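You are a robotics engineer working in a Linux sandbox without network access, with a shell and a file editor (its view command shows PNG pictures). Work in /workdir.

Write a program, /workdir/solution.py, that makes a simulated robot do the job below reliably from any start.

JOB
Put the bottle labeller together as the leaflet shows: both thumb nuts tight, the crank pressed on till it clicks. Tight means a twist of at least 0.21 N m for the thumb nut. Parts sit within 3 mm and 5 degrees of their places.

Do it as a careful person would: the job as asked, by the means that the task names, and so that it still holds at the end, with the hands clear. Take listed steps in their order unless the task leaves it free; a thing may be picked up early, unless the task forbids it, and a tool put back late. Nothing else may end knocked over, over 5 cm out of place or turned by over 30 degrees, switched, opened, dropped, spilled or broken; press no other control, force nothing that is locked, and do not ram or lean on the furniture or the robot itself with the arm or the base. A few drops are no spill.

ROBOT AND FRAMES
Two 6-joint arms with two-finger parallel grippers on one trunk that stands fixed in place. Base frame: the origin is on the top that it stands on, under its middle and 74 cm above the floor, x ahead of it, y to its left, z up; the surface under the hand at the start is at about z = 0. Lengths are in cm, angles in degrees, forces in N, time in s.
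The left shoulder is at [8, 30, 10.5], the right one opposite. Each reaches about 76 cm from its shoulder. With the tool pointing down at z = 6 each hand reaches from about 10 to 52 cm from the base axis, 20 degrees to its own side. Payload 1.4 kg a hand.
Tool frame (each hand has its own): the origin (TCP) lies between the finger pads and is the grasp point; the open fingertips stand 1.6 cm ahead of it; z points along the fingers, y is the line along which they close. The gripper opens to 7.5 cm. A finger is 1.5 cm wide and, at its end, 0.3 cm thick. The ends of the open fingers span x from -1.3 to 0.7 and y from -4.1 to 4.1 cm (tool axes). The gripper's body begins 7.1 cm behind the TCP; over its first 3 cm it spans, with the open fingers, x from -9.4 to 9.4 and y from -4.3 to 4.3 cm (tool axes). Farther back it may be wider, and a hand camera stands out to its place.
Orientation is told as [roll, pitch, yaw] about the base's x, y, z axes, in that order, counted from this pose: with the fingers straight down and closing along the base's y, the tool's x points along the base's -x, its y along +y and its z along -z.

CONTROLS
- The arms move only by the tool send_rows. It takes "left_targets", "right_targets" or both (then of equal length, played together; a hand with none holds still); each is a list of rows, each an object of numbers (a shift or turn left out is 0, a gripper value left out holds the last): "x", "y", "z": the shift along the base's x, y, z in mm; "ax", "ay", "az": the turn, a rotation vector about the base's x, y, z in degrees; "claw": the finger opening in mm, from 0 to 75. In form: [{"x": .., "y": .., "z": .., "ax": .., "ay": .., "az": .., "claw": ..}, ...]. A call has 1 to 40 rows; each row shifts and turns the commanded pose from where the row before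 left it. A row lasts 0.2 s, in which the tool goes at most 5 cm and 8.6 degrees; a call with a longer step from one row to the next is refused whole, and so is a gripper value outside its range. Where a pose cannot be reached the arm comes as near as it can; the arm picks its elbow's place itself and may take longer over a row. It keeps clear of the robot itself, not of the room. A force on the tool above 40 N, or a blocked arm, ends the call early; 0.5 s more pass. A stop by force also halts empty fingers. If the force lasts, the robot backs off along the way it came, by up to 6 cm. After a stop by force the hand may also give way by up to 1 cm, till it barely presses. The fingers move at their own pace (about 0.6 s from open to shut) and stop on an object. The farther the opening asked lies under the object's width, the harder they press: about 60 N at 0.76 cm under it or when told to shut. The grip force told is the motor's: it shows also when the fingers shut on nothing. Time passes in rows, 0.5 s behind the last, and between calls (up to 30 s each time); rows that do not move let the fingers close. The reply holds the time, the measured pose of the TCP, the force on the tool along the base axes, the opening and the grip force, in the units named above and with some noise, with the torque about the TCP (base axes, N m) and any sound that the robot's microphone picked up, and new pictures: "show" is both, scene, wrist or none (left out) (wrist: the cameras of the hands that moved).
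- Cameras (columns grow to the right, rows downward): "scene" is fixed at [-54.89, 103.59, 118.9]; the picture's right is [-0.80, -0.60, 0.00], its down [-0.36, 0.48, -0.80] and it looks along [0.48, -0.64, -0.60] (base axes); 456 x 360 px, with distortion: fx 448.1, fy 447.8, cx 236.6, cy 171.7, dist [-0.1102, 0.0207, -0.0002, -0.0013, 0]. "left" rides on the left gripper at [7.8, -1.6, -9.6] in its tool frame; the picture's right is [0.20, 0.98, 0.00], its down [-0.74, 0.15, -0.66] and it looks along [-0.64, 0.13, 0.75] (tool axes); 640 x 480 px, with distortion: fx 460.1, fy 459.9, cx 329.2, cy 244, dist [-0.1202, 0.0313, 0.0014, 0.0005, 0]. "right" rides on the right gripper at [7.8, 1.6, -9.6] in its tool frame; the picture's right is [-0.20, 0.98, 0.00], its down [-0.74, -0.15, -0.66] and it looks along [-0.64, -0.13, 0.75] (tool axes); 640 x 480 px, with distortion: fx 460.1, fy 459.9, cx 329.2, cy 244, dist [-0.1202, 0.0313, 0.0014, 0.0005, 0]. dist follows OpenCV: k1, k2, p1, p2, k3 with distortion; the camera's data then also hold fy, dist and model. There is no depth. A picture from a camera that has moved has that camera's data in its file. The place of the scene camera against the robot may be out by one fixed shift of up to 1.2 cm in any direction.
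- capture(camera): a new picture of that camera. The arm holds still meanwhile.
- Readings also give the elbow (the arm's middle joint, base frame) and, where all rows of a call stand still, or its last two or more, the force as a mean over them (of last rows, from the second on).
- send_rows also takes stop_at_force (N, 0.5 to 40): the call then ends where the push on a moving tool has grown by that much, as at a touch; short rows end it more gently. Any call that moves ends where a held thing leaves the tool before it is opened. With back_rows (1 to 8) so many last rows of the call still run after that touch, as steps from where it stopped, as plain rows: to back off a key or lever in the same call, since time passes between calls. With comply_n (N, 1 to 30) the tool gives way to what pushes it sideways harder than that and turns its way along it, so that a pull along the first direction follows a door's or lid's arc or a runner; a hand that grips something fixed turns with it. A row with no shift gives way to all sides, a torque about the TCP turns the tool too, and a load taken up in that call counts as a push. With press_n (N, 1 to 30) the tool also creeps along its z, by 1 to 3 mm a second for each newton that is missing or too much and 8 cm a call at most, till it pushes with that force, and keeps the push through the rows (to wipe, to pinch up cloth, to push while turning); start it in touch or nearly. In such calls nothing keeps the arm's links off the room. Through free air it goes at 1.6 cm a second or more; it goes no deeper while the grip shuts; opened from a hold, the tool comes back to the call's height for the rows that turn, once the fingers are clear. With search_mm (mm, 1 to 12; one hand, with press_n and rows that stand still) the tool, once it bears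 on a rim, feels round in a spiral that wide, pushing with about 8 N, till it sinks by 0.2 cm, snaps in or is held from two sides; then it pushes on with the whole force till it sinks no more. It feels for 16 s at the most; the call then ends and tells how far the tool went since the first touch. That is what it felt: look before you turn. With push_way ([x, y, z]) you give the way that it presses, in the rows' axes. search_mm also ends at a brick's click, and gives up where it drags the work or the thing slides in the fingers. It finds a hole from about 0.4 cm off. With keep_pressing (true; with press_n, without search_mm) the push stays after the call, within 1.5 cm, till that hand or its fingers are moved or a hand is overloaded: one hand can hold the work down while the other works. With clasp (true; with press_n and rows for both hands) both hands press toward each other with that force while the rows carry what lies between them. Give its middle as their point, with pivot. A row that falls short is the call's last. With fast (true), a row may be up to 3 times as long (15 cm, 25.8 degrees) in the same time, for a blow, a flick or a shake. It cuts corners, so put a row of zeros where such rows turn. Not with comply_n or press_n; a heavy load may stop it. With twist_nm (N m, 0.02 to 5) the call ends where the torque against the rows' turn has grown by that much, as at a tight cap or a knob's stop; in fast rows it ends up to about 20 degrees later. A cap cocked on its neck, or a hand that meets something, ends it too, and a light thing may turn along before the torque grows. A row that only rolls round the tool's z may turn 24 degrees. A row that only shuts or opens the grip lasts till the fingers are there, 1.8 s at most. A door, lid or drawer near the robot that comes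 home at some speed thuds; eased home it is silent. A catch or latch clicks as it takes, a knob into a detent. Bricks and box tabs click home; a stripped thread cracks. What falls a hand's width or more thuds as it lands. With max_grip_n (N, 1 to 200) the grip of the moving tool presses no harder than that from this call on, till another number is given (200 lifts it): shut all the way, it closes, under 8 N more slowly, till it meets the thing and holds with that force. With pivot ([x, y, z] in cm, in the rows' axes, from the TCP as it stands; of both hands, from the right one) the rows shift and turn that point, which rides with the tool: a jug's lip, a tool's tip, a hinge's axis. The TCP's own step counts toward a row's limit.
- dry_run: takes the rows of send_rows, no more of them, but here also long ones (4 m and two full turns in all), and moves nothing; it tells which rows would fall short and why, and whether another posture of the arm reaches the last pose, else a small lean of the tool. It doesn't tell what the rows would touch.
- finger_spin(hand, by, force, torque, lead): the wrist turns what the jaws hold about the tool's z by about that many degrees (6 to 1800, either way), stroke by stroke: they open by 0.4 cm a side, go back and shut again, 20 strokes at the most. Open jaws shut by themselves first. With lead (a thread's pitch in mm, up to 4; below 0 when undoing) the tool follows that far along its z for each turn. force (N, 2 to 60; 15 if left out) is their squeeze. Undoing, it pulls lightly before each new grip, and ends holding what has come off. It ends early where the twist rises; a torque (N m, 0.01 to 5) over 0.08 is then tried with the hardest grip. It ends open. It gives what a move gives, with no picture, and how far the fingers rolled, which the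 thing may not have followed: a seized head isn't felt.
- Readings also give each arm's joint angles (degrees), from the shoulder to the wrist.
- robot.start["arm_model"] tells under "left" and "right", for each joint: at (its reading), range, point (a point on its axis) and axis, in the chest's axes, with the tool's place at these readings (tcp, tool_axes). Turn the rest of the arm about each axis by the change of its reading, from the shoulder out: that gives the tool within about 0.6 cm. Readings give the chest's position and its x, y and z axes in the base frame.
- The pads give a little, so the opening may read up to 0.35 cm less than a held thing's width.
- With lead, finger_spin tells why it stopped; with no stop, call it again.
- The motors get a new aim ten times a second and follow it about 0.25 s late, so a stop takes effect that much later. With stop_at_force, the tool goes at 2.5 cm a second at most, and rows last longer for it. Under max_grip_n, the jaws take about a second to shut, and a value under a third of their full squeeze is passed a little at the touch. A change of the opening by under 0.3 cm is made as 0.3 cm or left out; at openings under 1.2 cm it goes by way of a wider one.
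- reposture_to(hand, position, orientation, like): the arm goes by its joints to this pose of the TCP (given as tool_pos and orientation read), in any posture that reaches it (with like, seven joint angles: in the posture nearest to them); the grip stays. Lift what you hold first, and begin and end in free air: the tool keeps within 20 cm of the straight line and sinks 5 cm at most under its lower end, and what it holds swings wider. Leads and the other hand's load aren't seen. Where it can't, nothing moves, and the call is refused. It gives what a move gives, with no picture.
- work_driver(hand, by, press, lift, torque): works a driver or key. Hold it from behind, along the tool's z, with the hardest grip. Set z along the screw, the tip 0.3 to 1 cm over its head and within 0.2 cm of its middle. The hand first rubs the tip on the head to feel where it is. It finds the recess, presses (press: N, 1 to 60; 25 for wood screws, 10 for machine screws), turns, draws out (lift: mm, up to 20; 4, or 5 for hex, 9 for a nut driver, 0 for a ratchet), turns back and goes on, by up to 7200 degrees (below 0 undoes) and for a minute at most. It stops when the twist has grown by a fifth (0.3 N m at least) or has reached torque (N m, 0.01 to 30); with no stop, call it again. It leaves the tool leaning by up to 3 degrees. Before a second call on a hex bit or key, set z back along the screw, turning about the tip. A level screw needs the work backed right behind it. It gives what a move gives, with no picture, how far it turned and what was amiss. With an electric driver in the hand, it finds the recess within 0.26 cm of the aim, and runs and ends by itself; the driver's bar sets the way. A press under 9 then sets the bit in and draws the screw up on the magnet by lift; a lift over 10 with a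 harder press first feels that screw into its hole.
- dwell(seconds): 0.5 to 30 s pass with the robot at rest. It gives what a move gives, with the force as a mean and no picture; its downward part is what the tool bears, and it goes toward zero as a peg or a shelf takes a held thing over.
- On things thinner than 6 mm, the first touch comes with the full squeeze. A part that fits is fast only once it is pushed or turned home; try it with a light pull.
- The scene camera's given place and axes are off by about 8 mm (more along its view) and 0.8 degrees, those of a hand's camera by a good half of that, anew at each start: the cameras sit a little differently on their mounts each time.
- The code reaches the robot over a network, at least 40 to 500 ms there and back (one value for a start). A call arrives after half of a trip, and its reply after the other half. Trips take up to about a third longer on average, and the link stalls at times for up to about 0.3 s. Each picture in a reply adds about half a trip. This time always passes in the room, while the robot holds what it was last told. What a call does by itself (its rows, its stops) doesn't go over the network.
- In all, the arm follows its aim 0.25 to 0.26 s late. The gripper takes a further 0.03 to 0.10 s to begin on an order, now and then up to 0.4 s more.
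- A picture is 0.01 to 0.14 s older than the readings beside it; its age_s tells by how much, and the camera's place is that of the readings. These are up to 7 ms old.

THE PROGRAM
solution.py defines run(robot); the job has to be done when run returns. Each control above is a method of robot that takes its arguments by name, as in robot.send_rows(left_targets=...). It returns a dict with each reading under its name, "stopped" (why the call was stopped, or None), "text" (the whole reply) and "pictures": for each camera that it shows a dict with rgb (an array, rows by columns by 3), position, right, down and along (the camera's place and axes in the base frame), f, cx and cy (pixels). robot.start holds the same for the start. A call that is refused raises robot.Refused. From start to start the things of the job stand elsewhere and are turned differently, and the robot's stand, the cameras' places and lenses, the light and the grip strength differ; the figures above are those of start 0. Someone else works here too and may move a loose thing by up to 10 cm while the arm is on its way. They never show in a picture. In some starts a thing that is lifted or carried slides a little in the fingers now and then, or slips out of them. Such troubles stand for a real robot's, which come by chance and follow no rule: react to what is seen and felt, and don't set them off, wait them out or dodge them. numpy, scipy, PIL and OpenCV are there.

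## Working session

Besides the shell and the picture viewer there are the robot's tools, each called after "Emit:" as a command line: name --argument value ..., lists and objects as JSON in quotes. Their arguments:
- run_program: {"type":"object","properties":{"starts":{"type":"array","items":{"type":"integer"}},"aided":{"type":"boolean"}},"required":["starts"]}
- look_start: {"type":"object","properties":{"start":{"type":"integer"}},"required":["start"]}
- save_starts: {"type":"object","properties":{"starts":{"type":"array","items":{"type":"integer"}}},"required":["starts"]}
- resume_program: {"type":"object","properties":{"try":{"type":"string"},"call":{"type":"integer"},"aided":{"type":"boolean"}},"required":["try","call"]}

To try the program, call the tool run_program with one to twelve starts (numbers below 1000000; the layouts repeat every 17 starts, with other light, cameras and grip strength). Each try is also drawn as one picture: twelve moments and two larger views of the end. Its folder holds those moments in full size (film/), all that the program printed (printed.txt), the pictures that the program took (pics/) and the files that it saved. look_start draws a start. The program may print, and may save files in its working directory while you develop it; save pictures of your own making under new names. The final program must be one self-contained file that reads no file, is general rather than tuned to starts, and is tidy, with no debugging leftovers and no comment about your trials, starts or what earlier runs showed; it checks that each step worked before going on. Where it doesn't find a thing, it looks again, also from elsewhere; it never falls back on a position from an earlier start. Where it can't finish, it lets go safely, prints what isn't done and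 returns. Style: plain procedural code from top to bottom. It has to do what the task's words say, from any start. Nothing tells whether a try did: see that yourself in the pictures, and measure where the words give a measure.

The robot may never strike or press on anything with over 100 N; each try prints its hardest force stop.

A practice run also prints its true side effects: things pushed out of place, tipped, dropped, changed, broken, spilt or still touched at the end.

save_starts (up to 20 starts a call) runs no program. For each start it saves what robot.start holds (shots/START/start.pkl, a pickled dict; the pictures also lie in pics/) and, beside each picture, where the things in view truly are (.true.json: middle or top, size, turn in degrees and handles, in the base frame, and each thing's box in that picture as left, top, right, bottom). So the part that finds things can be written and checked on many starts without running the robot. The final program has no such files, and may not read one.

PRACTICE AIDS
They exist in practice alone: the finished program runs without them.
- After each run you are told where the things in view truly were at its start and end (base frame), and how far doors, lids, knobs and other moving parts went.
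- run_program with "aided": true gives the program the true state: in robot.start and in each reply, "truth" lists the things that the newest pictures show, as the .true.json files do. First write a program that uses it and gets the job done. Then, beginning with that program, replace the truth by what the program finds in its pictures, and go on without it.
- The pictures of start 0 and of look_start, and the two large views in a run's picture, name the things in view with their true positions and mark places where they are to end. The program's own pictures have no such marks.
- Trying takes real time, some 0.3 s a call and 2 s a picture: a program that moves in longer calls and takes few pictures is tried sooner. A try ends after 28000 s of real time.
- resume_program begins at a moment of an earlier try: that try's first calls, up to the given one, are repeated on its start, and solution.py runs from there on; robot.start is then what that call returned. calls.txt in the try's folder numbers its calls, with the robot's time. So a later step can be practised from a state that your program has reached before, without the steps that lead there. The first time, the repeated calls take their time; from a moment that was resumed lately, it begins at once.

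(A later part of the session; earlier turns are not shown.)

```bash
cd /workdir; ls; wc -l src/*; cat build.sh; cat final.py | head -60
```

```text
ba.pkl
build.sh
dev.py
drop.py
e1.py
e90.py
ed.py
eps
explore2.py
explore_head.py
fake.py
final.py
final_v1.py
hooks.py
kin.py
layouts.py
lg.sh
mc.sh
mkE.py
mkS.py
mont.py
only.py
pics
plan_views.py
resume.py
runs
sba.py
sh.py
shots
show_truth.py
solution.py
src
src_v1
src_v2
src_v3
src_v4
src_v5
src_v6
src_v7
src_v8
src_v9
start0
t1.py
t10.py
t11.py
t12.py
t13.py
t14.py
t15.py
t16.py
t17.py
t18.py
t19.py
t2.py
t20.py
t21.py
t21b.py
t22.py
t23.py
t24.py
t25.py
t26.py
t27.py
t28.py
t29.py
t3.py
t30.py
t31.py
t32.py
t33.py
t34.py
t35.py
t36.py
t37.py
t38.py
t39.py
t4.py
t40.py
t41.py
t42.py
t43.py
t44.py
t45.py
t46.py
t47.py
t48.py
t49.py
t5.py
t50.py
t51.py
t52.py
t53.py
t54.py
t55.py
t56.py
t57.py
t58.py
t59.py
t6.py
t60.py
t61.py
t62.py
t63.py
t64.py
t65.py
t66.py
t67.py
t68.py
t69.py
t7.py
t70.py
t71.py
t72.py
t73.py
t74.py
t75.py
t76.py
t77.py
t78.py
t8.py
t80.py
t81.py
t9.py
views.txt
vis0.py
vis1.py
    25 src/00_head.py
   145 src/10_arm.py
    76 src/20_shapes.py
   124 src/30_space.py
   165 src/40_moves.py
   244 src/50_seeing.py
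   294 src/60_finding.py
   264 src/70_looking.py
   268 src/80_planning.py
   493 src/85_handling.py
  2098 total
#!/bin/bash
cd /workdir; cat src/*.py hooks.py "$@" > solution.py; python -c "import ast;ast.parse(open('solution.py').read())"; python -m pyflakes solution.py 2>/dev/null; wc -l solution.py
import glob,re,ast
s=''.join(open(f).read() for f in sorted(glob.glob('/workdir/src/*.py')))
out=[l for l in s.split('\n') if not re.match(r'\s*note\(',l)]
s='\n'.join(out)
a="    before = true_pose('right')\n    ran = margin"; assert a in s
s=s.replace(a,"    ran = margin")
assert 'note(' not in s
tree=ast.parse(s)
open('/workdir/solution.py','w').write(s.rstrip('\n')+'\n')
# unused names
for f in ast.walk(tree):
    if isinstance(f,ast.FunctionDef):
        st={n.id for n in ast.walk(f) if isinstance(n,ast.Name) and isinstance(n.ctx,ast.Store)}|{a.arg for a in f.args.args}
        ld={n.id for n in ast.walk(f) if isinstance(n,ast.Name) and isinstance(n.ctx,ast.Load)}
        if st-ld-{'_'}: print('unused in',f.name,st-ld-{'_'})
allld={n.id for n in ast.walk(tree) if isinstance(n,ast.Name) and isinstance(n.ctx,ast.Load)}
top={n.name for n in tree.body if isinstance(n,(ast.FunctionDef,ast.ClassDef))}|{m.id for n in tree.body if isinstance(n,ast.Assign) for t in n.targets for m in ast.walk(t) if isinstance(m,ast.Name)}
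print('unused top',top-allld)
import builtins
imp={'product','cv2','np','inv','norm','least_squares','ConvexHull','Rotation'}
for f in tree.body:
    if isinstance(f,ast.FunctionDef):
        st={n.id for n in ast.walk(f) if isinstance(n,ast.Name) and isinstance(n.ctx,ast.Store)}|{a.arg for n in ast.walk(f) if isinstance(n,(ast.FunctionDef,ast.Lambda)) for a in n.args.args+[x for x in (n.args.vararg,n.args.kwarg) if x]}|{n.name for n in ast.walk(f) if isinstance(n,(ast.FunctionDef,ast.ExceptHandler))}
        ld={n.id for n in ast.walk(f) if isinstance(n,ast.Name) and isinstance(n.ctx,ast.Load)}
        bad=ld-st-top-imp-set(dir(builtins))
        if bad: print('undefined in',f.name,bad)
print(len(s.split('\n')),'lines; long:',[i+1 for i,l in enumerate(s.split('\n')) if len(l)>120])
```

```bash
cd /workdir; cat src/00_head.py src/20_shapes.py src/50_seeing.py
```

```text
"""Puts the bottle labeller together, in the order of its leaflet.

Lengths are in cm and angles in radians. Things are found by fitting the edges of their shapes to the
pictures of the hand cameras; the same pictures calibrate the arms against the deck and the boards.
"""
from itertools import product

import cv2
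import numpy as np
from numpy.linalg import inv, norm
from scipy.optimize import least_squares
from scipy.spatial import ConvexHull
from scipy.spatial.transform import Rotation

DOWN = np.diag([-1.0, 1.0, -1.0])
UP = np.array([0.0, 0.0, 1.0])
MIDDLE = np.array([32.0, 0.0, 0.0])
JOINT_LOW = np.array([-140, -80, 32, -88, -84, -118])
JOINT_HIGH = np.array([140, 112, 165, 88, 84, 118])
PARKED = {'right': np.radians([-22, -18, 88, 78, 0, 0]), 'left': np.radians([35, -18, 88, 78, 0, 0])}
LIFT, PULL = np.radians([0, -1, 0, 0, 0, 0]), np.radians([0, -1, 1.3, -0.3, 0, 0])
RANDOM = np.random.default_rng(0)
ARM, THINGS, STATE = {}, {}, {}




# ---------------------------------------------------------------- shapes
# A shape is made of upright cylinders (x, y, r, z0, z1) and boxes (x0, x1, y0, y1, z0, z1).
# Rings (x, y, r, z) and slots (x0, x1, y0, y1, z) are the rims of its holes.
# Its colour is two tints and their tolerance, and the range of its brightness, all against the table's white.
# Its ups are those of its own directions that may point upward where it lies, the likeliest first.
# A shape that is easily mistaken has a least score of its own at which it counts as found.

def bore(r, height, y=0.0):
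    return [(0, y, r, 0), (0, y, r, height)]


def leaning(*angles):
    return [(np.sin(a), 0, np.cos(a)) for a in np.radians(angles)]


BLACK, WHITE = (0.0, -0.04, 0.19, -9, -0.55), (0.01, 0.02, 0.13, -0.8, 9)
BOARD = (-12.8, 12.8, -12.8, 12.8, 0, 0.8)
SHAPES = {
    'deck': dict(
        box=[(-7.97, 7.97, -12.55, 12.55, 0.08, 1.6), (-0.63, 4.71, -11.88, -10.16, 1.6, 2.98),
             (3.08, 4.02, -4.99, -4.05, 1.6, 6.93)],
        cyl=[(-4.97, y, 0.39, 1.6, 7.87) for y in (0.39, -3.21, -10.42)]
        + [(-4.97, -6.82, 0.69, 1.6, 6.82), (-4.97, -6.82, 0.38, 6.82, 8.89), (1.83, 7.18, 0.58, 1.6, 7.85),
           (1.83, 7.18, 0.38, 7.85, 9.5), (3.55, -4.52, 0.45, 6.93, 8.12)],
        slot=[(0, 4.08, -11.32, -10.72, 2.98)], step=0.3),
    'left board': dict(box=[BOARD], step=0.4),
    'right board': dict(box=[BOARD], step=0.4),
    'holders': dict(
        box=[(-10.9, -7.1, y - 0.4, y + 0.4, 0.8, 1.6) for y in (-1.6, 5.4)]
        + [(x - 0.3, x + 0.3, y - 0.4, y + 0.4, 1.6, 2.2) for x in (-10.6, -7.4) for y in (-1.6, 5.4)]
        + [(x - 0.3, x + 0.3, -11, -7, 0.8, 1.8) for x in (6.9, 8.1)] + [(9.5, 10.5, -0.8, 0.2, 0.8, 2.0)],
        cyl=[(x, y, 0.33, 0.8, 2.2) for x, y in ((-1, -5.8), (-1.5, 2.3), (-1, 9.2), (5.8, -0.4))]),
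    'leaflet': dict(box=[(0, 32.4, -21, 21, -0.4, 0)], step=0.6),
    'reel plate': dict(cyl=[(0, 0, 5, 0, 0.4), (0, 0, 1.85, 0.4, 2.2)], ring=bore(0.63, 2.2),
                       colour=(-0.47, -0.88, 0.25, -9, 9), ups=leaning(0, 12, 155, 180, 30, 50, 70, 110, 132)),
    'label reel': dict(cyl=[(0, 0, 2.9, 0, 4.5)], ring=bore(1.9, 4.5) + bore(2.13, 4.5),
                       colour=(0.06, 0.2, 0.14, -1, 9), ups=leaning(0, 14, 90)),
    'reel cover': dict(cyl=[(0, 0, 1.85, 0, 0.6), (0, 0, 4, 0.6, 0.9), (0, 0, 1.29, 0.9, 2.2)], ring=bore(0.63, 2.2),
                       colour=BLACK, ups=leaning(0, 14, 155, 180, 32, 52, 72, 110, 132)),
    'thumb nut': dict(cyl=[(0, 0, 0.8, 0, 0.58), (0, 0, 1.51, 0.64, 1.28), (0, 0, 1.39, 0.58, 1.4)],
                      ring=bore(0.46, 1.4), colour=(0.31, 1.3, 0.25, -9, 9), ups=leaning(0, 180, 22, 45, 90, 160)),
    'guide roller': dict(cyl=[(0, 0, 1.1, 0.08, 4.92), (0, 0, 1.01, 0, 5)], ring=bore(0.55, 5), colour=WHITE,
                         least=0.5, ups=leaning(0, 90, 65, 45, 20)),
    'press roller': dict(cyl=[(0, 0, 1.6, 0.08, 4.92), (0, 0, 1.51, 0, 5)], ring=bore(0.55, 5),
                         colour=(1.0, 1.25, 0.22, -9, 9), ups=leaning(0, 90, 65, 45, 20)),
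    'bridge bar': dict(box=[(-1.3, 1.3, -6.8, 6.8, 0, 0.8)],
                       ring=[r for y in (-5.4, -1.8, 1.8, 5.4) for r in bore(0.46, 0.8, y)],
                       colour=(1.5, 0.88, 0.25, -9, 9), ups=[(0, 0, 1), (0, 0.15, 1), (0, 0.4, 1), (1, 0, 0)]),
    'peel plate': dict(box=[(-2, 2, -0.25, 0.25, 0, 5.6)],
                       ups=[(0, 0, 1), (0, 1, 0), (1, 0, 0), (0.35, 1, 0), (0, 1, 0.35), (0, 1, 1)]),
    'winding spool': dict(cyl=[(0, 0, 2.6, 0, 0.3), (0, 0, 1.75, 0.3, 5.1), (0, 0, 2.6, 5.1, 5.4)],
                          slot=[(-0.54, 0.54, -0.54, 0.54, z) for z in (0, 5.4)],
                          colour=(-0.68, 0.15, 0.2, -9, 9), ups=leaning(0, 14, 90)),
    'crank': dict(cyl=[(0, 0, 1.2, 0, 1.9), (4, 0, 0.76, 1.8, 4.45)], box=[(0, 4.76, -0.64, 0.64, 1.2, 1.8)],
                  ring=[(0, 0, 0.48, 0)], colour=BLACK,
                  ups=[(0.1, 1, 0), (0.1, -1, 0), (-0.35, 0, 1), (0.6, 0, -1)]),
}
HELD_ON_BOARD = {'bridge bar': shift(-9, 2, 1.6), 'peel plate': frame(about(2, np.pi / 2), (7.5, -9, 0.8))}

# The parts in the leaflet's order: x, y and z of the seat on the deck, and the height at which the part enters.
SEATS = {
    'reel plate': (1.83, 7.18, 1.6, 9.5), 'label reel': (1.83, 7.18, 2.0, 9.5), 'reel cover': (1.83, 7.18, 5.9, 9.5),
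    'thumb nut 1': (1.83, 7.18, 8.1, 9.5), 'guide roller 1': (-4.97, 0.39, 1.6, 7.9),
    'guide roller 2': (-4.97, -3.21, 1.6, 7.9), 'press roller': (-4.97, -10.42, 1.6, 7.9),
    'bridge bar': (-4.97, -5.015, 6.8, 8.9), 'thumb nut 2': (-4.97, -6.82, 7.6, 8.9),
    'peel plate': (2.04, -11.02, 1.6, 3.0), 'winding spool': (3.55, -4.52, 1.6, 8.15),
    'crank': (3.55, -4.52, 7.0, 8.15)}
# How the crank may turn on its shaft, and how the peel plate may lean in its slot.
PLAY = {'crank': frame(about(2, np.radians(np.arange(-16, 17, 4)))),
        'peel plate': shift(z=0.7) @ frame(about(0, np.radians(np.arange(-6, 7, 1.5)))) @ shift(z=-0.7)}
HOVER = 1.6
LEAD = 0.125
TIGHT = 0.21
FOUND, SEEN, SURE, CLEAR = 0.33, 0.42, 0.5, 0.58


# ---------------------------------------------------------------- seeing

WIDTH, HEIGHT = 700, 530
LEVELS = 4096
FINGER_EDGES = [[(0.68, 0.29, 1.56), (0.68, 0.78, -1.1), (0.68, 2.42, -5.05)],
                [(0.55, 0, 1.6), (-0.25, 0, 1.58), (-0.5, 0, 1.42), (-1.45, 0, 0.48), (-3.0, 0.06, -1.28),
                 (-4.65, 0.2, -3.08)]]
FINGER_PIECES = [
    [(x, y, 1.6) for x in (0.68, -0.3) for y in (0, 0.29)] + [(x, y, -1.1) for x in (0.68, -2.9) for y in (0, 0.78)],
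    [(x, y, -1.1) for x in (0.68, -2.9) for y in (0, 0.78)] + [(x, 2.65, -5.5) for x in (0.68, -6.8)]
    + [(x, y, -7.2) for x in (0.68, -8.2) for y in (0.3, 2.65)]]
BODY_PIECE = [(x, y, z) for x in (-9.4, 1.0) for y in (-6, 6) for z in (-6.3, -10)]
HULLS = [np.unique(ConvexHull(p).equations.round(5), axis=0) for p in FINGER_PIECES + [BODY_PIECE]]


def make_view(hand, picture):
    """An undistorted picture as brightness and two tints, with the state of the hand that took it."""
    f, cx, cy = picture['f'], picture['cx'], picture['cy']
    lens = np.array([[f, 0, cx], [0, picture['fy'], cy], [0, 0, 1]])
    ideal = np.array([[f, 0, cx + 30], [0, f, cy + 25], [0, 0, 1]])
    mx, my = cv2.initUndistortRectifyMap(lens, np.array(picture['dist']), None, ideal, (WIDTH, HEIGHT), cv2.CV_32FC1)
    rgb = cv2.remap(picture['rgb'], mx, my, cv2.INTER_CUBIC, borderMode=cv2.BORDER_REPLICATE)
    r, g, b = cv2.split(np.log(cv2.GaussianBlur(rgb.astype(np.float32), (0, 0), 0.8) + 20))
    image = np.dstack([(r + g + b) / 3, 1.5 * (r - g), 1.5 * ((r + g) / 2 - b)])
    rows, columns = picture['rgb'].shape[:2]
    view = dict(hand=hand, f=f, c=ideal[:2, 2], width=opening(hand), load=ARM[hand]['load'],
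                q=inverse(hand, camera_pose(picture) @ inv(ARM[hand]['told']))[0],
                image=(LEVELS * image).astype(np.int16),
                inside=(mx > 3) & (my > 3) & (mx < columns - 4) & (my < rows - 4))
    place_view(view)
    return view


def place_view(view):
    view['tool'] = true_pose(view['hand'], view['q'])
    view['T'] = view['tool'] @ ARM[view['hand']]['mount']


def look(hand):
    return make_view(hand, STATE['robot'].capture(camera=hand)['pictures'][hand])


def project(view, P):
    c = (P - view['T'][:3, 3]) @ view['T'][:3, :3]
    return view['f'] * c[..., :2] / np.maximum(c[..., 2:], 0.5) + view['c']


def shades(view):
    return view['image'].astype(np.float32) / LEVELS


def halved(image):
    return image[1::2, 1::2].copy()


def pixel(image, u):
    """The values of an image, or of a halved one, at the pixels u, and zero outside it."""
    column, row, step = np.rint(u[..., 0]).astype(int), np.rint(u[..., 1]).astype(int), HEIGHT // len(image)
    inside = (column >= 0) & (column < WIDTH) & (row >= 0) & (row < HEIGHT)
    return image[row * inside // step, column * inside // step] * inside


def segment(a, b, step):
    a, b = np.array(a, float), np.array(b, float)
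    count = max(2, int(norm(b - a) / step))
    return np.c_[a + (np.arange(count)[:, None] + 0.5) / count * (b - a), np.tile(unit(b - a), (count, 1))]


def circle(x, y, r, z, step):
    a = np.linspace(0, 2 * np.pi, max(12, int(2 * np.pi * r / step)), endpoint=False)
    return np.c_[x + r * np.cos(a), y + r * np.sin(a), z + 0 * a, -np.sin(a), np.cos(a), 0 * a]


def edges(shape, eye):
    """Points and tangents along a shape's sharp edges, and along its round sides as seen from the eye."""
    step = shape.get('step', 0.2)
    if 'edges' not in shape:
        found = [circle(x, y, r, z, step) for x, y, r, *ends in shape.get('cyl', []) + shape.get('ring', [])
                 for z in ends]
        for x0, x1, y0, y1, *ends in shape.get('box', []) + shape.get('slot', []):
            rim = [(x0, y0), (x1, y0), (x1, y1), (x0, y1)]
            found += [segment(rim[i - 1] + (z,), rim[i] + (z,), step) for i in range(4) for z in ends]
            found += [segment(p + (ends[0],), p + (ends[1],), step) for p in rim if len(ends) == 2]
        shape['edges'] = np.vstack(found)
    found = [shape['edges']]
    for x, y, r, z0, z1 in shape.get('cyl', []):
        away = np.hypot(eye[0] - x, eye[1] - y)
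        for side in (-1, 1) if away > r else ():
            a = np.arctan2(eye[1] - y, eye[0] - x) + side * np.arccos(r / away)
            foot = (x + r * np.cos(a), y + r * np.sin(a))
            found.append(segment(foot + (z0,), foot + (z1,), step))
    return np.vstack(found)


def behind_shape(shape, Q, eye, shrink):
    """Which of the points Q the shape hides from the eye, all in the shape's frame."""
    D, hidden = eye - Q + 1e-9, np.zeros(len(Q), bool)
    for x, y, r, z0, z1 in shape.get('cyl', []):
        p, a = Q[:, :2] - (x, y), (D[:, :2] ** 2).sum(1)
        b = (p * D[:, :2]).sum(1) / a
        half = np.sqrt(np.maximum(b * b - ((p * p).sum(1) - (r - shrink) ** 2) / a, 0))
        low, high = (z0 + shrink - Q[:, 2]) / D[:, 2], (z1 - shrink - Q[:, 2]) / D[:, 2]
        enter = np.maximum(np.maximum(-b - half, np.minimum(low, high)), 0)
        hidden |= enter < np.minimum(np.minimum(-b + half, np.maximum(low, high)), 1)
    for box in shape.get('box', []):
        low, high = (np.add(box[0::2], shrink) - Q) / D, (np.subtract(box[1::2], shrink) - Q) / D
        hidden |= np.maximum(np.minimum(low, high).max(1), 0) < np.minimum(np.maximum(low, high).min(1), 1)
    return hidden


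def behind_hand(hand, width, Q):
    """Which of the points Q, in the tool's frame, the hand hides from its own camera."""
    eye, hidden = ARM[hand]['mount'][:3, 3], np.zeros(len(Q), bool)
    for hull, side, out in [(h, s, width / 2) for h in HULLS[:2] for s in (-1, 1)] + [(HULLS[2], 1, 0)]:
        p, e = Q * (1, side, 1) - (0, out, 0), eye * (1, side, 1) - (0, out, 0)
        rate = (e - p) @ hull[:, :3].T + 1e-9
        s = (0.08 - p @ hull[:, :3].T - hull[:, 3]) / rate
        hidden |= np.maximum(np.where(rate < 0, s, 0).max(1), 0) < np.minimum(np.where(rate > 0, s, 1).min(1), 1)
    return hidden


def behind_things(view, P, name):
    """Which of the points P are hidden by things other than the named one."""
    eye, hidden = view['T'][:3, 3], np.zeros(len(P), bool)
    others = dict(THINGS)
    if view['load']:
        others[view['load']['name']] = view['tool'] @ view['load']['pose']
    u = project(view, P)
    for other, T in others.items():
        if other != name and len(P):
            box = project(view, apply(T, corners(shape_of(other))))
            near = ((u > box.min(0) - 15) & (u < box.max(0) + 15)).all(1) & ~hidden
            if near.any():
                hidden[near] = behind_shape(shape_of(other), apply(inv(T), P[near]), apply(inv(T), eye), 0.12)
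    return hidden


def own_edges(view, name, T):
    """Points and tangents of the edges that the thing itself does not hide; fewer where they point at the eye."""
    eye = apply(inv(T), view['T'][:3, 3])
    E = edges(shape_of(name), eye)
    across = norm(np.cross(E[:, 3:], unit(E[:, :3] - eye)), axis=1)
    E = E[1.5 * across > 0.618 * np.arange(len(E)) % 1]
    E = E[~behind_shape(shape_of(name), E[:, :3], eye, 0.012)]
    return apply(T, E[:, :3]), E[:, 3:] @ T[:3, :3].T


def normals(view, P, tangents):
    u = project(view, P)
    return u, unit((project(view, P + 0.01 * tangents) - u)[..., ::-1] * (-1, 1))


def outline(view, name, T):
    """The edge points of a thing that should show in a view, their pixels and their normals there."""
    P, tangents = own_edges(view, name, T)
    u, n = normals(view, P, tangents)
    shows = pixel(view['inside'], u) & ((P - view['T'][:3, 3]) @ view['T'][:3, 2] > 2)
    shows[shows] = ~behind_hand(view['hand'], view['width'], apply(inv(view['tool']), P[shows]))
    shows[shows] = ~behind_things(view, P[shows], name)
    return P[shows], u[shows], n[shows]


def match(view, u, n, reach, faint=0.04):
    """Offsets along the normals to the nearest clear edge in the picture, and how clear each is."""
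    s = np.arange(-int(reach) - 2, int(reach) + 3, dtype=np.float32)
    profile = 0
    for aside in (-1.2, 0, 1.2):
        at = (u[:, None] + s[:, None] * n[:, None] + aside * (n[:, ::-1] * (1, -1))[:, None]).astype(np.float32)
        profile = profile + cv2.remap(view['image'], at[..., 0], at[..., 1], cv2.INTER_LINEAR,
                                      borderMode=cv2.BORDER_REPLICATE) / (3 * LEVELS)
    slope = norm(profile[:, 2:] - profile[:, :-2], axis=2) / 2
    a, b, c, s = slope[:, :-2], slope[:, 1:-1], slope[:, 2:], s[2:-2]
    merit = ((b >= a) & (b > c)) * b / (b + faint) * np.exp(-0.5 * (s / (0.7 * reach)) ** 2)
    best = np.arange(len(u)), merit.argmax(1)
    a, b, c = a[best], b[best], c[best]
    offset = s[best[1]] + np.clip(0.5 * (a - c) / (a - 2 * b + c - 1e-9), -0.5, 0.5)
    return offset, (merit[best] > 0) * b * b / (b * b + 0.02 ** 2)


def slopes(view, P, n, pivot):
    """How far each edge moves along its normal in the picture, per shift and turn about the pivot."""
    c = (P - view['T'][:3, 3]) @ view['T'][:3, :3]
    g = view['f'] / c[:, 2:] * np.c_[n, -(n * c[:, :2]).sum(1) / c[:, 2]] @ view['T'][:3, :3].T
    return np.c_[g, np.cross(P - pivot, g)]


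def change(A, B, pivot):
    """The shift and turn about the pivot that take frame A to frame B."""
    M = B @ inv(A)
    return np.concatenate([apply(M, pivot) - pivot, turn_of(M[:3, :3])])


def fit(name, T, views, reaches, spread, slack=1.5, axes=np.eye(3)):
    """Refines a thing's pose on its edges in the views.

    The spread is how far the pose may be off, as six deviations along the axes. Each view may also
    be off by some pixels of slack. Returns the pose, the share of edges found, their number and the
    information that they give.
    """
    middle, first, size = middle_of(shape_of(name)), T, 6 + 2 * len(views)
    stiff = np.diag(np.r_[spread, np.repeat(slack * np.ones(len(views)), 2)] ** -2.0)
    stiff[:6, :6] = np.kron(np.eye(2), axes) @ stiff[:6, :6] @ np.kron(np.eye(2), axes.T)
    offsets = np.zeros((len(views), 2))
    for reach in reaches:
        pivot, rows, misses, weights = apply(T, middle), [], [], []
        for i, view in enumerate(views):
            P, u, n = outline(view, name, T)
            if len(P) > 3:
                miss, weight = match(view, u + offsets[i], n, reach)
                row = np.zeros((len(P), size))
                row[:, :6], row[:, 6 + 2 * i:8 + 2 * i] = slopes(view, P, n, pivot), n
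                rows.append(row), misses.append(miss), weights.append(weight)
        if not rows:
            return T, 0.0, 0, np.zeros((6, 6))
        J, miss, weight = np.vstack(rows), np.concatenate(misses), np.concatenate(weights)
        drift, x = np.r_[change(first, T, pivot), offsets.ravel()], np.zeros(size)
        for _ in range(5):
            w = weight / (1 + ((miss - J @ x) / (0.35 * reach)) ** 2) ** 2 / max(1.5, 0.5 * reach) ** 2
            information = J.T @ (J * w[:, None])
            x = np.linalg.solve(information + stiff, J.T @ (w * miss) - stiff @ drift)
        T, offsets = nudged(T, x[:6], pivot), offsets + x[6:].reshape(-1, 2)
    share = np.mean(weight * np.exp(-0.5 * (miss - J @ x) ** 2))
    return T, share, len(miss), information[:6, :6]


def fit_mount(view, mount):
    """Refines where the camera sits on its hand, on the edges of the fingers. Also returns the share of edges found."""
    lines = [(np.array(line) + (0, view['width'] / 2, 0)) * (1, side, 1) for line in FINGER_EDGES for side in (-1, 1)]
    E = np.vstack([segment(a, b, 0.1) for line in lines for a, b in zip(line[:-1], line[1:])])
    told = ARM[view['hand']]['told']
    stiff = np.diag(np.repeat([0.5, 0.005], 3) ** -2.0)
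    for reach in (40, 30, 20, 12, 8, 5, 3, 2, 2):
        camera, eye = dict(view, T=mount), mount[:3, 3]
        u, n = normals(camera, E[:, :3], E[:, 3:])
        shows = (u[:, 0] > 40) & (u[:, 0] < WIDTH - 40) & (u[:, 1] < HEIGHT - 40)
        miss, weight = match(camera, u[shows], n[shows], reach, faint=0.25)
        J, x = -slopes(camera, E[shows, :3], n[shows], eye), np.zeros(6)
        for _ in range(8):
            w = weight / (1 + ((miss - J @ x) / (0.3 * reach)) ** 2) ** 2 / (0.8 * reach) ** 2
            x = np.linalg.solve(J.T @ (J * w[:, None]) + stiff, J.T @ (w * miss) - stiff @ change(told, mount, eye))
        mount = nudged(mount, x, eye)
    return mount, np.mean(np.abs(miss - J @ x) < 1)
```

```bash
cd /workdir; cat src/60_finding.py
```

```text
# ---------------------------------------------------------------- finding things

def open_view(view):
    """The part of the picture that the hand leaves free."""
    if 'open' not in view:
        mask, camera = view['inside'].astype(np.uint8), dict(view, T=ARM[view['hand']]['mount'])
        for piece in [(np.array(p) + (0, view['width'] / 2, 0)) * (1, s, 1) for p in FINGER_PIECES for s in (-1, 1)]:
            cv2.fillConvexPoly(mask, cv2.convexHull(project(camera, piece).astype(np.int32)), 0)
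        mask[HEIGHT - 70:] = 0
        view['open'] = cv2.erode(mask, np.ones((9, 9), np.uint8))
    return view['open']


def edge_maps(view, tolerance):
    """For each of eight directions, how clear an edge of that direction lies within the tolerance."""
    key = ('edges', tolerance)
    if key not in view:
        image = cv2.GaussianBlur(shades(view), (0, 0), 1.0)
        gx, gy = (cv2.Sobel(image, cv2.CV_32F, *order) / 8 for order in ((1, 0), (0, 1)))
        a, b = (gx * gx - gy * gy).sum(2), 2 * (gx * gy).sum(2)
        power = np.hypot(a, b) + 1e-9
        clear = power / (power + 0.015 ** 2) * open_view(view)
        disc = cv2.getStructuringElement(cv2.MORPH_ELLIPSE, (2 * tolerance + 1,) * 2)
        maps = []
        for angle in np.arange(8) * np.pi / 4:
            along = np.maximum((a * np.cos(angle) + b * np.sin(angle)) / power, 0) ** 2
            maps.append(halved(cv2.dilate(cv2.blur((255 * clear * along).astype(np.uint8), (3, 3)), disc)))
        view[key] = np.array(maps)
    return view[key]


def rate_places(name, R, places, views, tolerance):
    """How well the views show a thing's edges, if it is turned by R and has its middle at each of the places."""
    total, count, middle = np.zeros(len(places)), np.zeros(len(places)), places.mean(0)
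    for view in views:
        P, tangents = own_edges(view, name, frame(R, middle - R @ middle_of(shape_of(name))))
        few = np.linspace(0, len(P) - 1, min(len(P), 9 * tolerance + 10)).astype(int)
        n = normals(view, P[few], tangents[few])[1]
        direction = np.rint(np.arctan2(n[:, 1], n[:, 0]) * 8 / np.pi).astype(int) % 8
        u, free = project(view, P[few] + (places - middle)[:, None]) / 2, halved(open_view(view))
        at = np.ravel_multi_index((u[..., 1].astype(int), u[..., 0].astype(int)), free.shape, 'clip')
        fair = colour_map(view, name) & view.get('unknown', 1)
        found = edge_maps(view, tolerance).take(at + direction * free.size) * fair.take(at)
        total += found.mean(1) / 255
        count += free.take(at).mean(1)
    return total / (count + 0.3)


def balance_white(views):
    """Takes the brightest quarter of one camera's pictures for white."""
    samples = [shades(view)[open_view(view) > 0][::20].copy() for view in views]
    bright = np.vstack([s[s[:, 0] > np.percentile(s[:, 0], 75)] for s in samples])
    ARM[views[0]['hand']]['white'] = np.median(bright, 0)


def colour_map(view, name, within=7):
    """Marks the pixels that lie near a patch of the thing's colour."""
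    colour = shape_of(name).get('colour')
    if (colour, within) not in view:
        near = np.ones((HEIGHT, WIDTH), np.uint8)
        if colour:
            image = shades(view) - ARM[view['hand']]['white']
            tint, (tolerance, darkest, lightest) = np.array(colour[:2]), colour[2:]
            share = np.clip(image[..., 1:] @ tint / (tint @ tint), 0.55, 1.25)
            near = (norm(image[..., 1:] - share[..., None] * tint, axis=2) < tolerance) & \
                   (image[..., 0] > darkest) & (image[..., 0] < lightest)
            near = cv2.erode(near.astype(np.uint8), np.ones((3, 3), np.uint8))
        view[colour, within] = halved(cv2.dilate(near, np.ones((2 * within + 1,) * 2, np.uint8)))
    return view[colour, within]


def mark_known(views, name):
    """Marks, in each view, the pixels where no other known thing accounts for an edge."""
    for view in views:
        mask = np.ones((HEIGHT, WIDTH), np.uint8)
        for other, T in THINGS.items():
            for u in outline(view, other, T)[1] if other != name else ():
                cv2.circle(mask, (int(u[0]), int(u[1])), 4, 0, -1)
        if 'leaflet' in THINGS:
            sheet = apply(THINGS['leaflet'], np.insert(grid(0, 32.4, -21, 21, 1.2), 2, 0, axis=1))
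            ahead = sheet[(sheet - view['T'][:3, 3]) @ view['T'][:3, 2] > 3]
            if len(ahead):
                cv2.fillConvexPoly(mask, cv2.convexHull(project(view, ahead).astype(np.int32)), 0)
        view['unknown'] = halved(mask)


def grid(x0, x1, y0, y1, step=0.5):
    return np.mgrid[x0:x1 + 0.01:step, y0:y1 + 0.01:step].reshape(2, -1).T


def best_poses(name, options, tolerance, count):
    """The best rated poses, apart from one another, among options of a turn, places for the middle and views."""
    rated = []
    for R, places, views in options:
        rates = rate_places(name, R, places, views, tolerance)
        for _ in range(2):
            i = rates.argmax()
            rated.append((rates[i], R, places[i]))
            rates[norm(places - places[i], axis=1) < 2] = 0
    chosen = []
    for _, R, place in sorted(rated, key=lambda entry: -entry[0]):
        if len(chosen) < count and sum(norm(place - other) < 2 for _, other in chosen) < 3:
            chosen.append((R, place))
    return [frame(R, place - R @ middle_of(shape_of(name))) for R, place in chosen]


def ground(xy):
    """The height of the table, a board or the deck's plate at these places."""
    height = np.zeros(xy.shape[:-1])
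    for name in LANDMARKS:
        if name in THINGS:
            plate, T = SHAPES[name]['box'][0], THINGS[name]
            on = (np.abs((xy - T[:2, 3]) @ T[:2, :2]) < (plate[1], plate[3])).all(-1)
            height[on] = plate[5]
    return height


def upright(up):
    """The least turn that makes this direction point upward."""
    up = unit(np.array(up, float))
    axis = np.cross(up, UP)
    return turn(np.arccos(np.clip(up[2], -1, 1)) * (unit(axis) if norm(axis) > 1e-6 else np.array([1.0, 0, 0])))


def resting_options(name, ups, spots, views):
    """Each way in which a part may lie, with the places of its middle when it rests at each of the spots."""
    shape, options, xy = shape_of(name), [], spots[:, :2]
    rim, blocks = corners(shape) - middle_of(shape), np.unique(spots // (10, 10, 4), axis=0, return_inverse=True)[1]
    blocks = [blocks.ravel() == i for i in np.unique(blocks)]
    blocks = [(among, views_of(spots[among].mean(0) + 2 * UP, views, 5, 3)) for among in blocks]
    for up in ups:
        sweep = np.ptp(rim, axis=0).max() / 2 * (np.hypot(up[0], up[1]) if is_round(shape) else 1)
        for yaw in np.linspace(0, 2 * np.pi, max(1, int(9 * sweep)), endpoint=False):
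            R = about(2, yaw) @ upright(up)
            points = rim @ R.T
            points = points[np.argsort(points[:, 2])[:len(points) // 2]]
            places = np.c_[xy, (ground(xy[:, None] + 0.9 * points[:, :2]) - points[:, 2]).max(1) + spots[:, 2]]
            options += [(R, places[among], near) for among, near in blocks]
    return options


def is_round(shape):
    return 'box' not in shape


def agreement(name, T, views):
    """The share of a part's outline that lies beside its colour; less if its clear edges are those of other things."""
    coloured, clear, new = [], 1.0, 0.0
    for view in views:
        _, u, n = outline(view, name, T)
        if len(u):
            found = match(view, u, n, 3)[1]
            coloured += list(pixel(colour_map(view, name), u))
            clear, new = clear + found.sum(), new + found @ pixel(view['unknown'], u)
    return np.mean(coloured) * min(1, new / clear / 0.45) if coloured else 0.0


def views_of(point, views, count=5, size=1):
    """Those of the views that show the surroundings of a point best."""
    around = point + size * np.vstack([np.eye(3), -np.eye(3)])
    merits = [pixel(open_view(view), project(view, around)).mean() / norm(point - view['T'][:3, 3])
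              * ((point - view['T'][:3, 3]) @ view['T'][:3, 2] > 5) for view in views]
    return [views[i] for i in np.argsort(merits)[::-1][:count] if merits[i] > 0.008]


def refine(name, T, views, spread=(1, 1, 0.5, 0.3, 0.3, 0.3), slack=2.5):
    """Fits a part to the views that show it. Returns its pose and how well it fits; less inside other things."""
    views = views_of(apply(T, middle_of(shape_of(name))), views)
    T, share, count, _ = fit(name, T, views, (12, 8, 5, 3, 2, 2), spread, slack)
    middle = apply(T, middle_of(shape_of(name)))
    gap = gap_to_things(middle, [name, 'holders', 'deck'], table=False)
    gap = min(gap, middle[2] - (ground(middle[None, :2])[0] or -0.5))
    share *= np.clip(1 + gap / 0.35, 0.2, 1) * count / (count + 15) * min(1, 0.45 * len(views))
    return T, share * agreement(name, T, views)


def refine_about(name, T, views):
    """Fits a part from the pose T and, as long as it fits poorly, from poses round about."""
    best = refine(name, T, views)
    for _ in range(60):
        if best[1] < CLEAR:
            base = best[0] if best[1] > FOUND else T
            start = nudged(base, RANDOM.normal(0, [0.5, 0.5, 0.15, 0.1, 0.1, 0.2]) * RANDOM.uniform(0.2, 1.4),
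                           apply(base, middle_of(shape_of(name))))
            best = max(best, refine(name, start, views), key=lambda found: found[1])
    return best


def likely_spots(name, views, xy, lifts):
    """The spots (x, y, lift over the ground) that are free and have edges and the part's colour near them."""
    spots = np.c_[np.tile(xy, (len(lifts), 1)), np.repeat(lifts, len(xy))]
    places = spots + (ground(spots[:, :2]) + 1.2)[:, None] * UP
    likely, shown = np.zeros(len(spots)), np.zeros(len(spots))
    for view in views:
        if 'busy' not in view:
            view['busy'] = cv2.dilate((edge_maps(view, 5).max(0) > 130).astype(np.uint8), np.ones((23, 23), np.uint8))
        u = project(view, places)
        free = pixel(open_view(view), u) * ((places - view['T'][:3, 3]) @ view['T'][:3, 2] > 5)
        likely += free * pixel(colour_map(view, name, 30) & view['busy'], u)
        shown += free
    free, borne = gap_to_things(places, [name, 'holders', *LANDMARKS]) > 0.3, gap_to_things(places, [name]) < 2.5
    return spots[(likely > 0.55 * shown) & free & borne]


def search(name, views, xy):
    """The pose of a part over the places xy that fits the views best, and how well it fits.

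    A part that has fallen may also be on its pin, or on top of other things.
    """
    mark_known(views, name)
    ups, fallen = shape_of(name)['ups'], name in STATE['last seen']
    best = refine(name, THINGS['right board'] @ HELD_ON_BOARD[name], views) if name in HELD_ON_BOARD else (None, 0.0)
    if best[1] > SEEN and not fallen:
        return best
    starts = [shift(z=z) @ seat(name) for z in (0, 0.7, entry_of(name) - 0.3) if fallen]
    for stage, (ways, lifts) in enumerate([(ups[:2], [0]), (ups[2:], [0])] + [(ups, np.arange(1, 9, 0.8))] * fallen):
        starts += best_poses(name, resting_options(name, ways, likely_spots(name, views, xy, lifts), views), 5, 9)
        best, starts = max([best] + [refine(name, T, views) for T in starts], key=lambda found: found[1]), []
        if best[1] > CLEAR and stage >= fallen:
            break
    return refine_about(name, best[0], views) if best[1] > 0.25 else best


# ---------------------------------------------------------------- calibration

LANDMARKS = {'deck': (26, 44, -30, -4), 'right board': (24, 44, -56, -36), 'left board': (22, 44, 2, 26)}


def sight(name, view, starts, reaches):
    """Fits a landmark in one view. A good fit is kept as a sighting, for the calibration."""
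    fits = [fit(name, T, [view], reaches, [2, 2, 2, 0.06, 0.06, 0.06], slack=0.01) for T in starts]
    T, share, count, information = max(fits, key=lambda found: found[1] * found[2] / (found[2] + 40))
    if share < 0.5 or count < 70:
        return None
    pivot = apply(T, middle_of(shape_of(name)))
    spread = inv(information + 1e-3 * np.eye(6))
    eye = view['T'][:3, 3]
    lever = np.eye(6)
    lever[:3, 3:] = np.cross(np.eye(3), pivot - eye).T
    spread = 4 * spread + lever @ np.diag(np.repeat([0.06, 0.003], 3) ** 2) @ lever.T
    STATE['sightings'] = [s for s in STATE['sightings'] if s['view'] is not view or s['name'] != name]
    STATE['sightings'].append(dict(name=name, view=view, seen=inv(view['T']) @ T,
                                   weight=np.linalg.cholesky(inv(spread)).T))
    return T


def calibrate(views):
    """Finds the offsets of the arms, and the places of the landmarks on the table, that fit all sightings."""
    names = sorted({s['name'] for s in STATE['sightings']})
    spread = np.tile(np.repeat([0.03, 0.03, 0.5, 0.02, 0.08, 0.005], 3), 2)

    def misfit(x):
        ARM['left']['fix'], ARM['right']['fix'] = x[:18], x[18:36]
        for name, (px, py, yaw) in zip(names, x[36:].reshape(-1, 3)):
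            THINGS[name] = frame(about(2, yaw), (px, py, 0))
        misses = [x[:36] / spread]
        for hand in ARM:
            own = [s for s in STATE['sightings'] if s['view']['hand'] == hand]
            q = np.array([s['view']['q'] for s in own] + [PARKED[hand]])
            tools = true_pose(hand, q)
            misses.append((tools - forward(hand, q)[0])[:, :3, 3].mean(0) / 0.3)
            for s, camera in zip(own, tools @ ARM[hand]['mount']):
                miss = s['weight'] @ change(THINGS[s['name']], camera @ s['seen'], centre(s['name']))
                misses.append(miss / (1 + miss @ miss / 25) ** 0.35)
        return np.concatenate(misses)

    places = [(*THINGS[name][:2, 3], yaw_of(THINGS[name])) for name in names]
    first = np.r_[ARM['left']['fix'], ARM['right']['fix'], np.ravel(places)]
    misfit(least_squares(misfit, first, x_scale=np.r_[spread, [1, 1, 0.03] * len(names)], max_nfev=8).x)
    for view in views:
        place_view(view)


def find_landmark(name, views):
    """Looks for a landmark in the views of one hand, till three of them agree on it."""
    x0, x1, y0, y1 = LANDMARKS[name]
    expected = centre(name) if name in THINGS else np.array([(x0 + x1) / 2, (y0 + y1) / 2, 0])
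    points = np.c_[grid(-12, 12, -12, 12, 3), np.zeros(81)] + expected * (1, 1, 0)
    found = []
    for view in sorted(views, key=lambda v: -pixel(open_view(v), project(v, points)).mean())[:6]:
        height = middle_of(shape_of(name))[2]
        places = np.array([(x, y, height + z) for x, y in grid(x0, x1, y0, y1, 0.8) for z in (-1.2, 0, 1.2)])
        options = [(about(2, yaw), places, [view]) for yaw in np.radians(np.arange(-28, 29, 4))]
        T = sight(name, view, best_poses(name, options, 7, 5), (20, 14, 9, 6, 4, 3, 2))
        if T is not None:
            found.append(T)
            if sum(norm(T[:3, 3] - other[:3, 3]) < 4 for other in found) >= 3:
                break
    if found:
        typical = min(found, key=lambda T: sum(norm(T[:3, 3] - other[:3, 3]) for other in found))
        THINGS.setdefault(name, typical)
    return bool(found)
```

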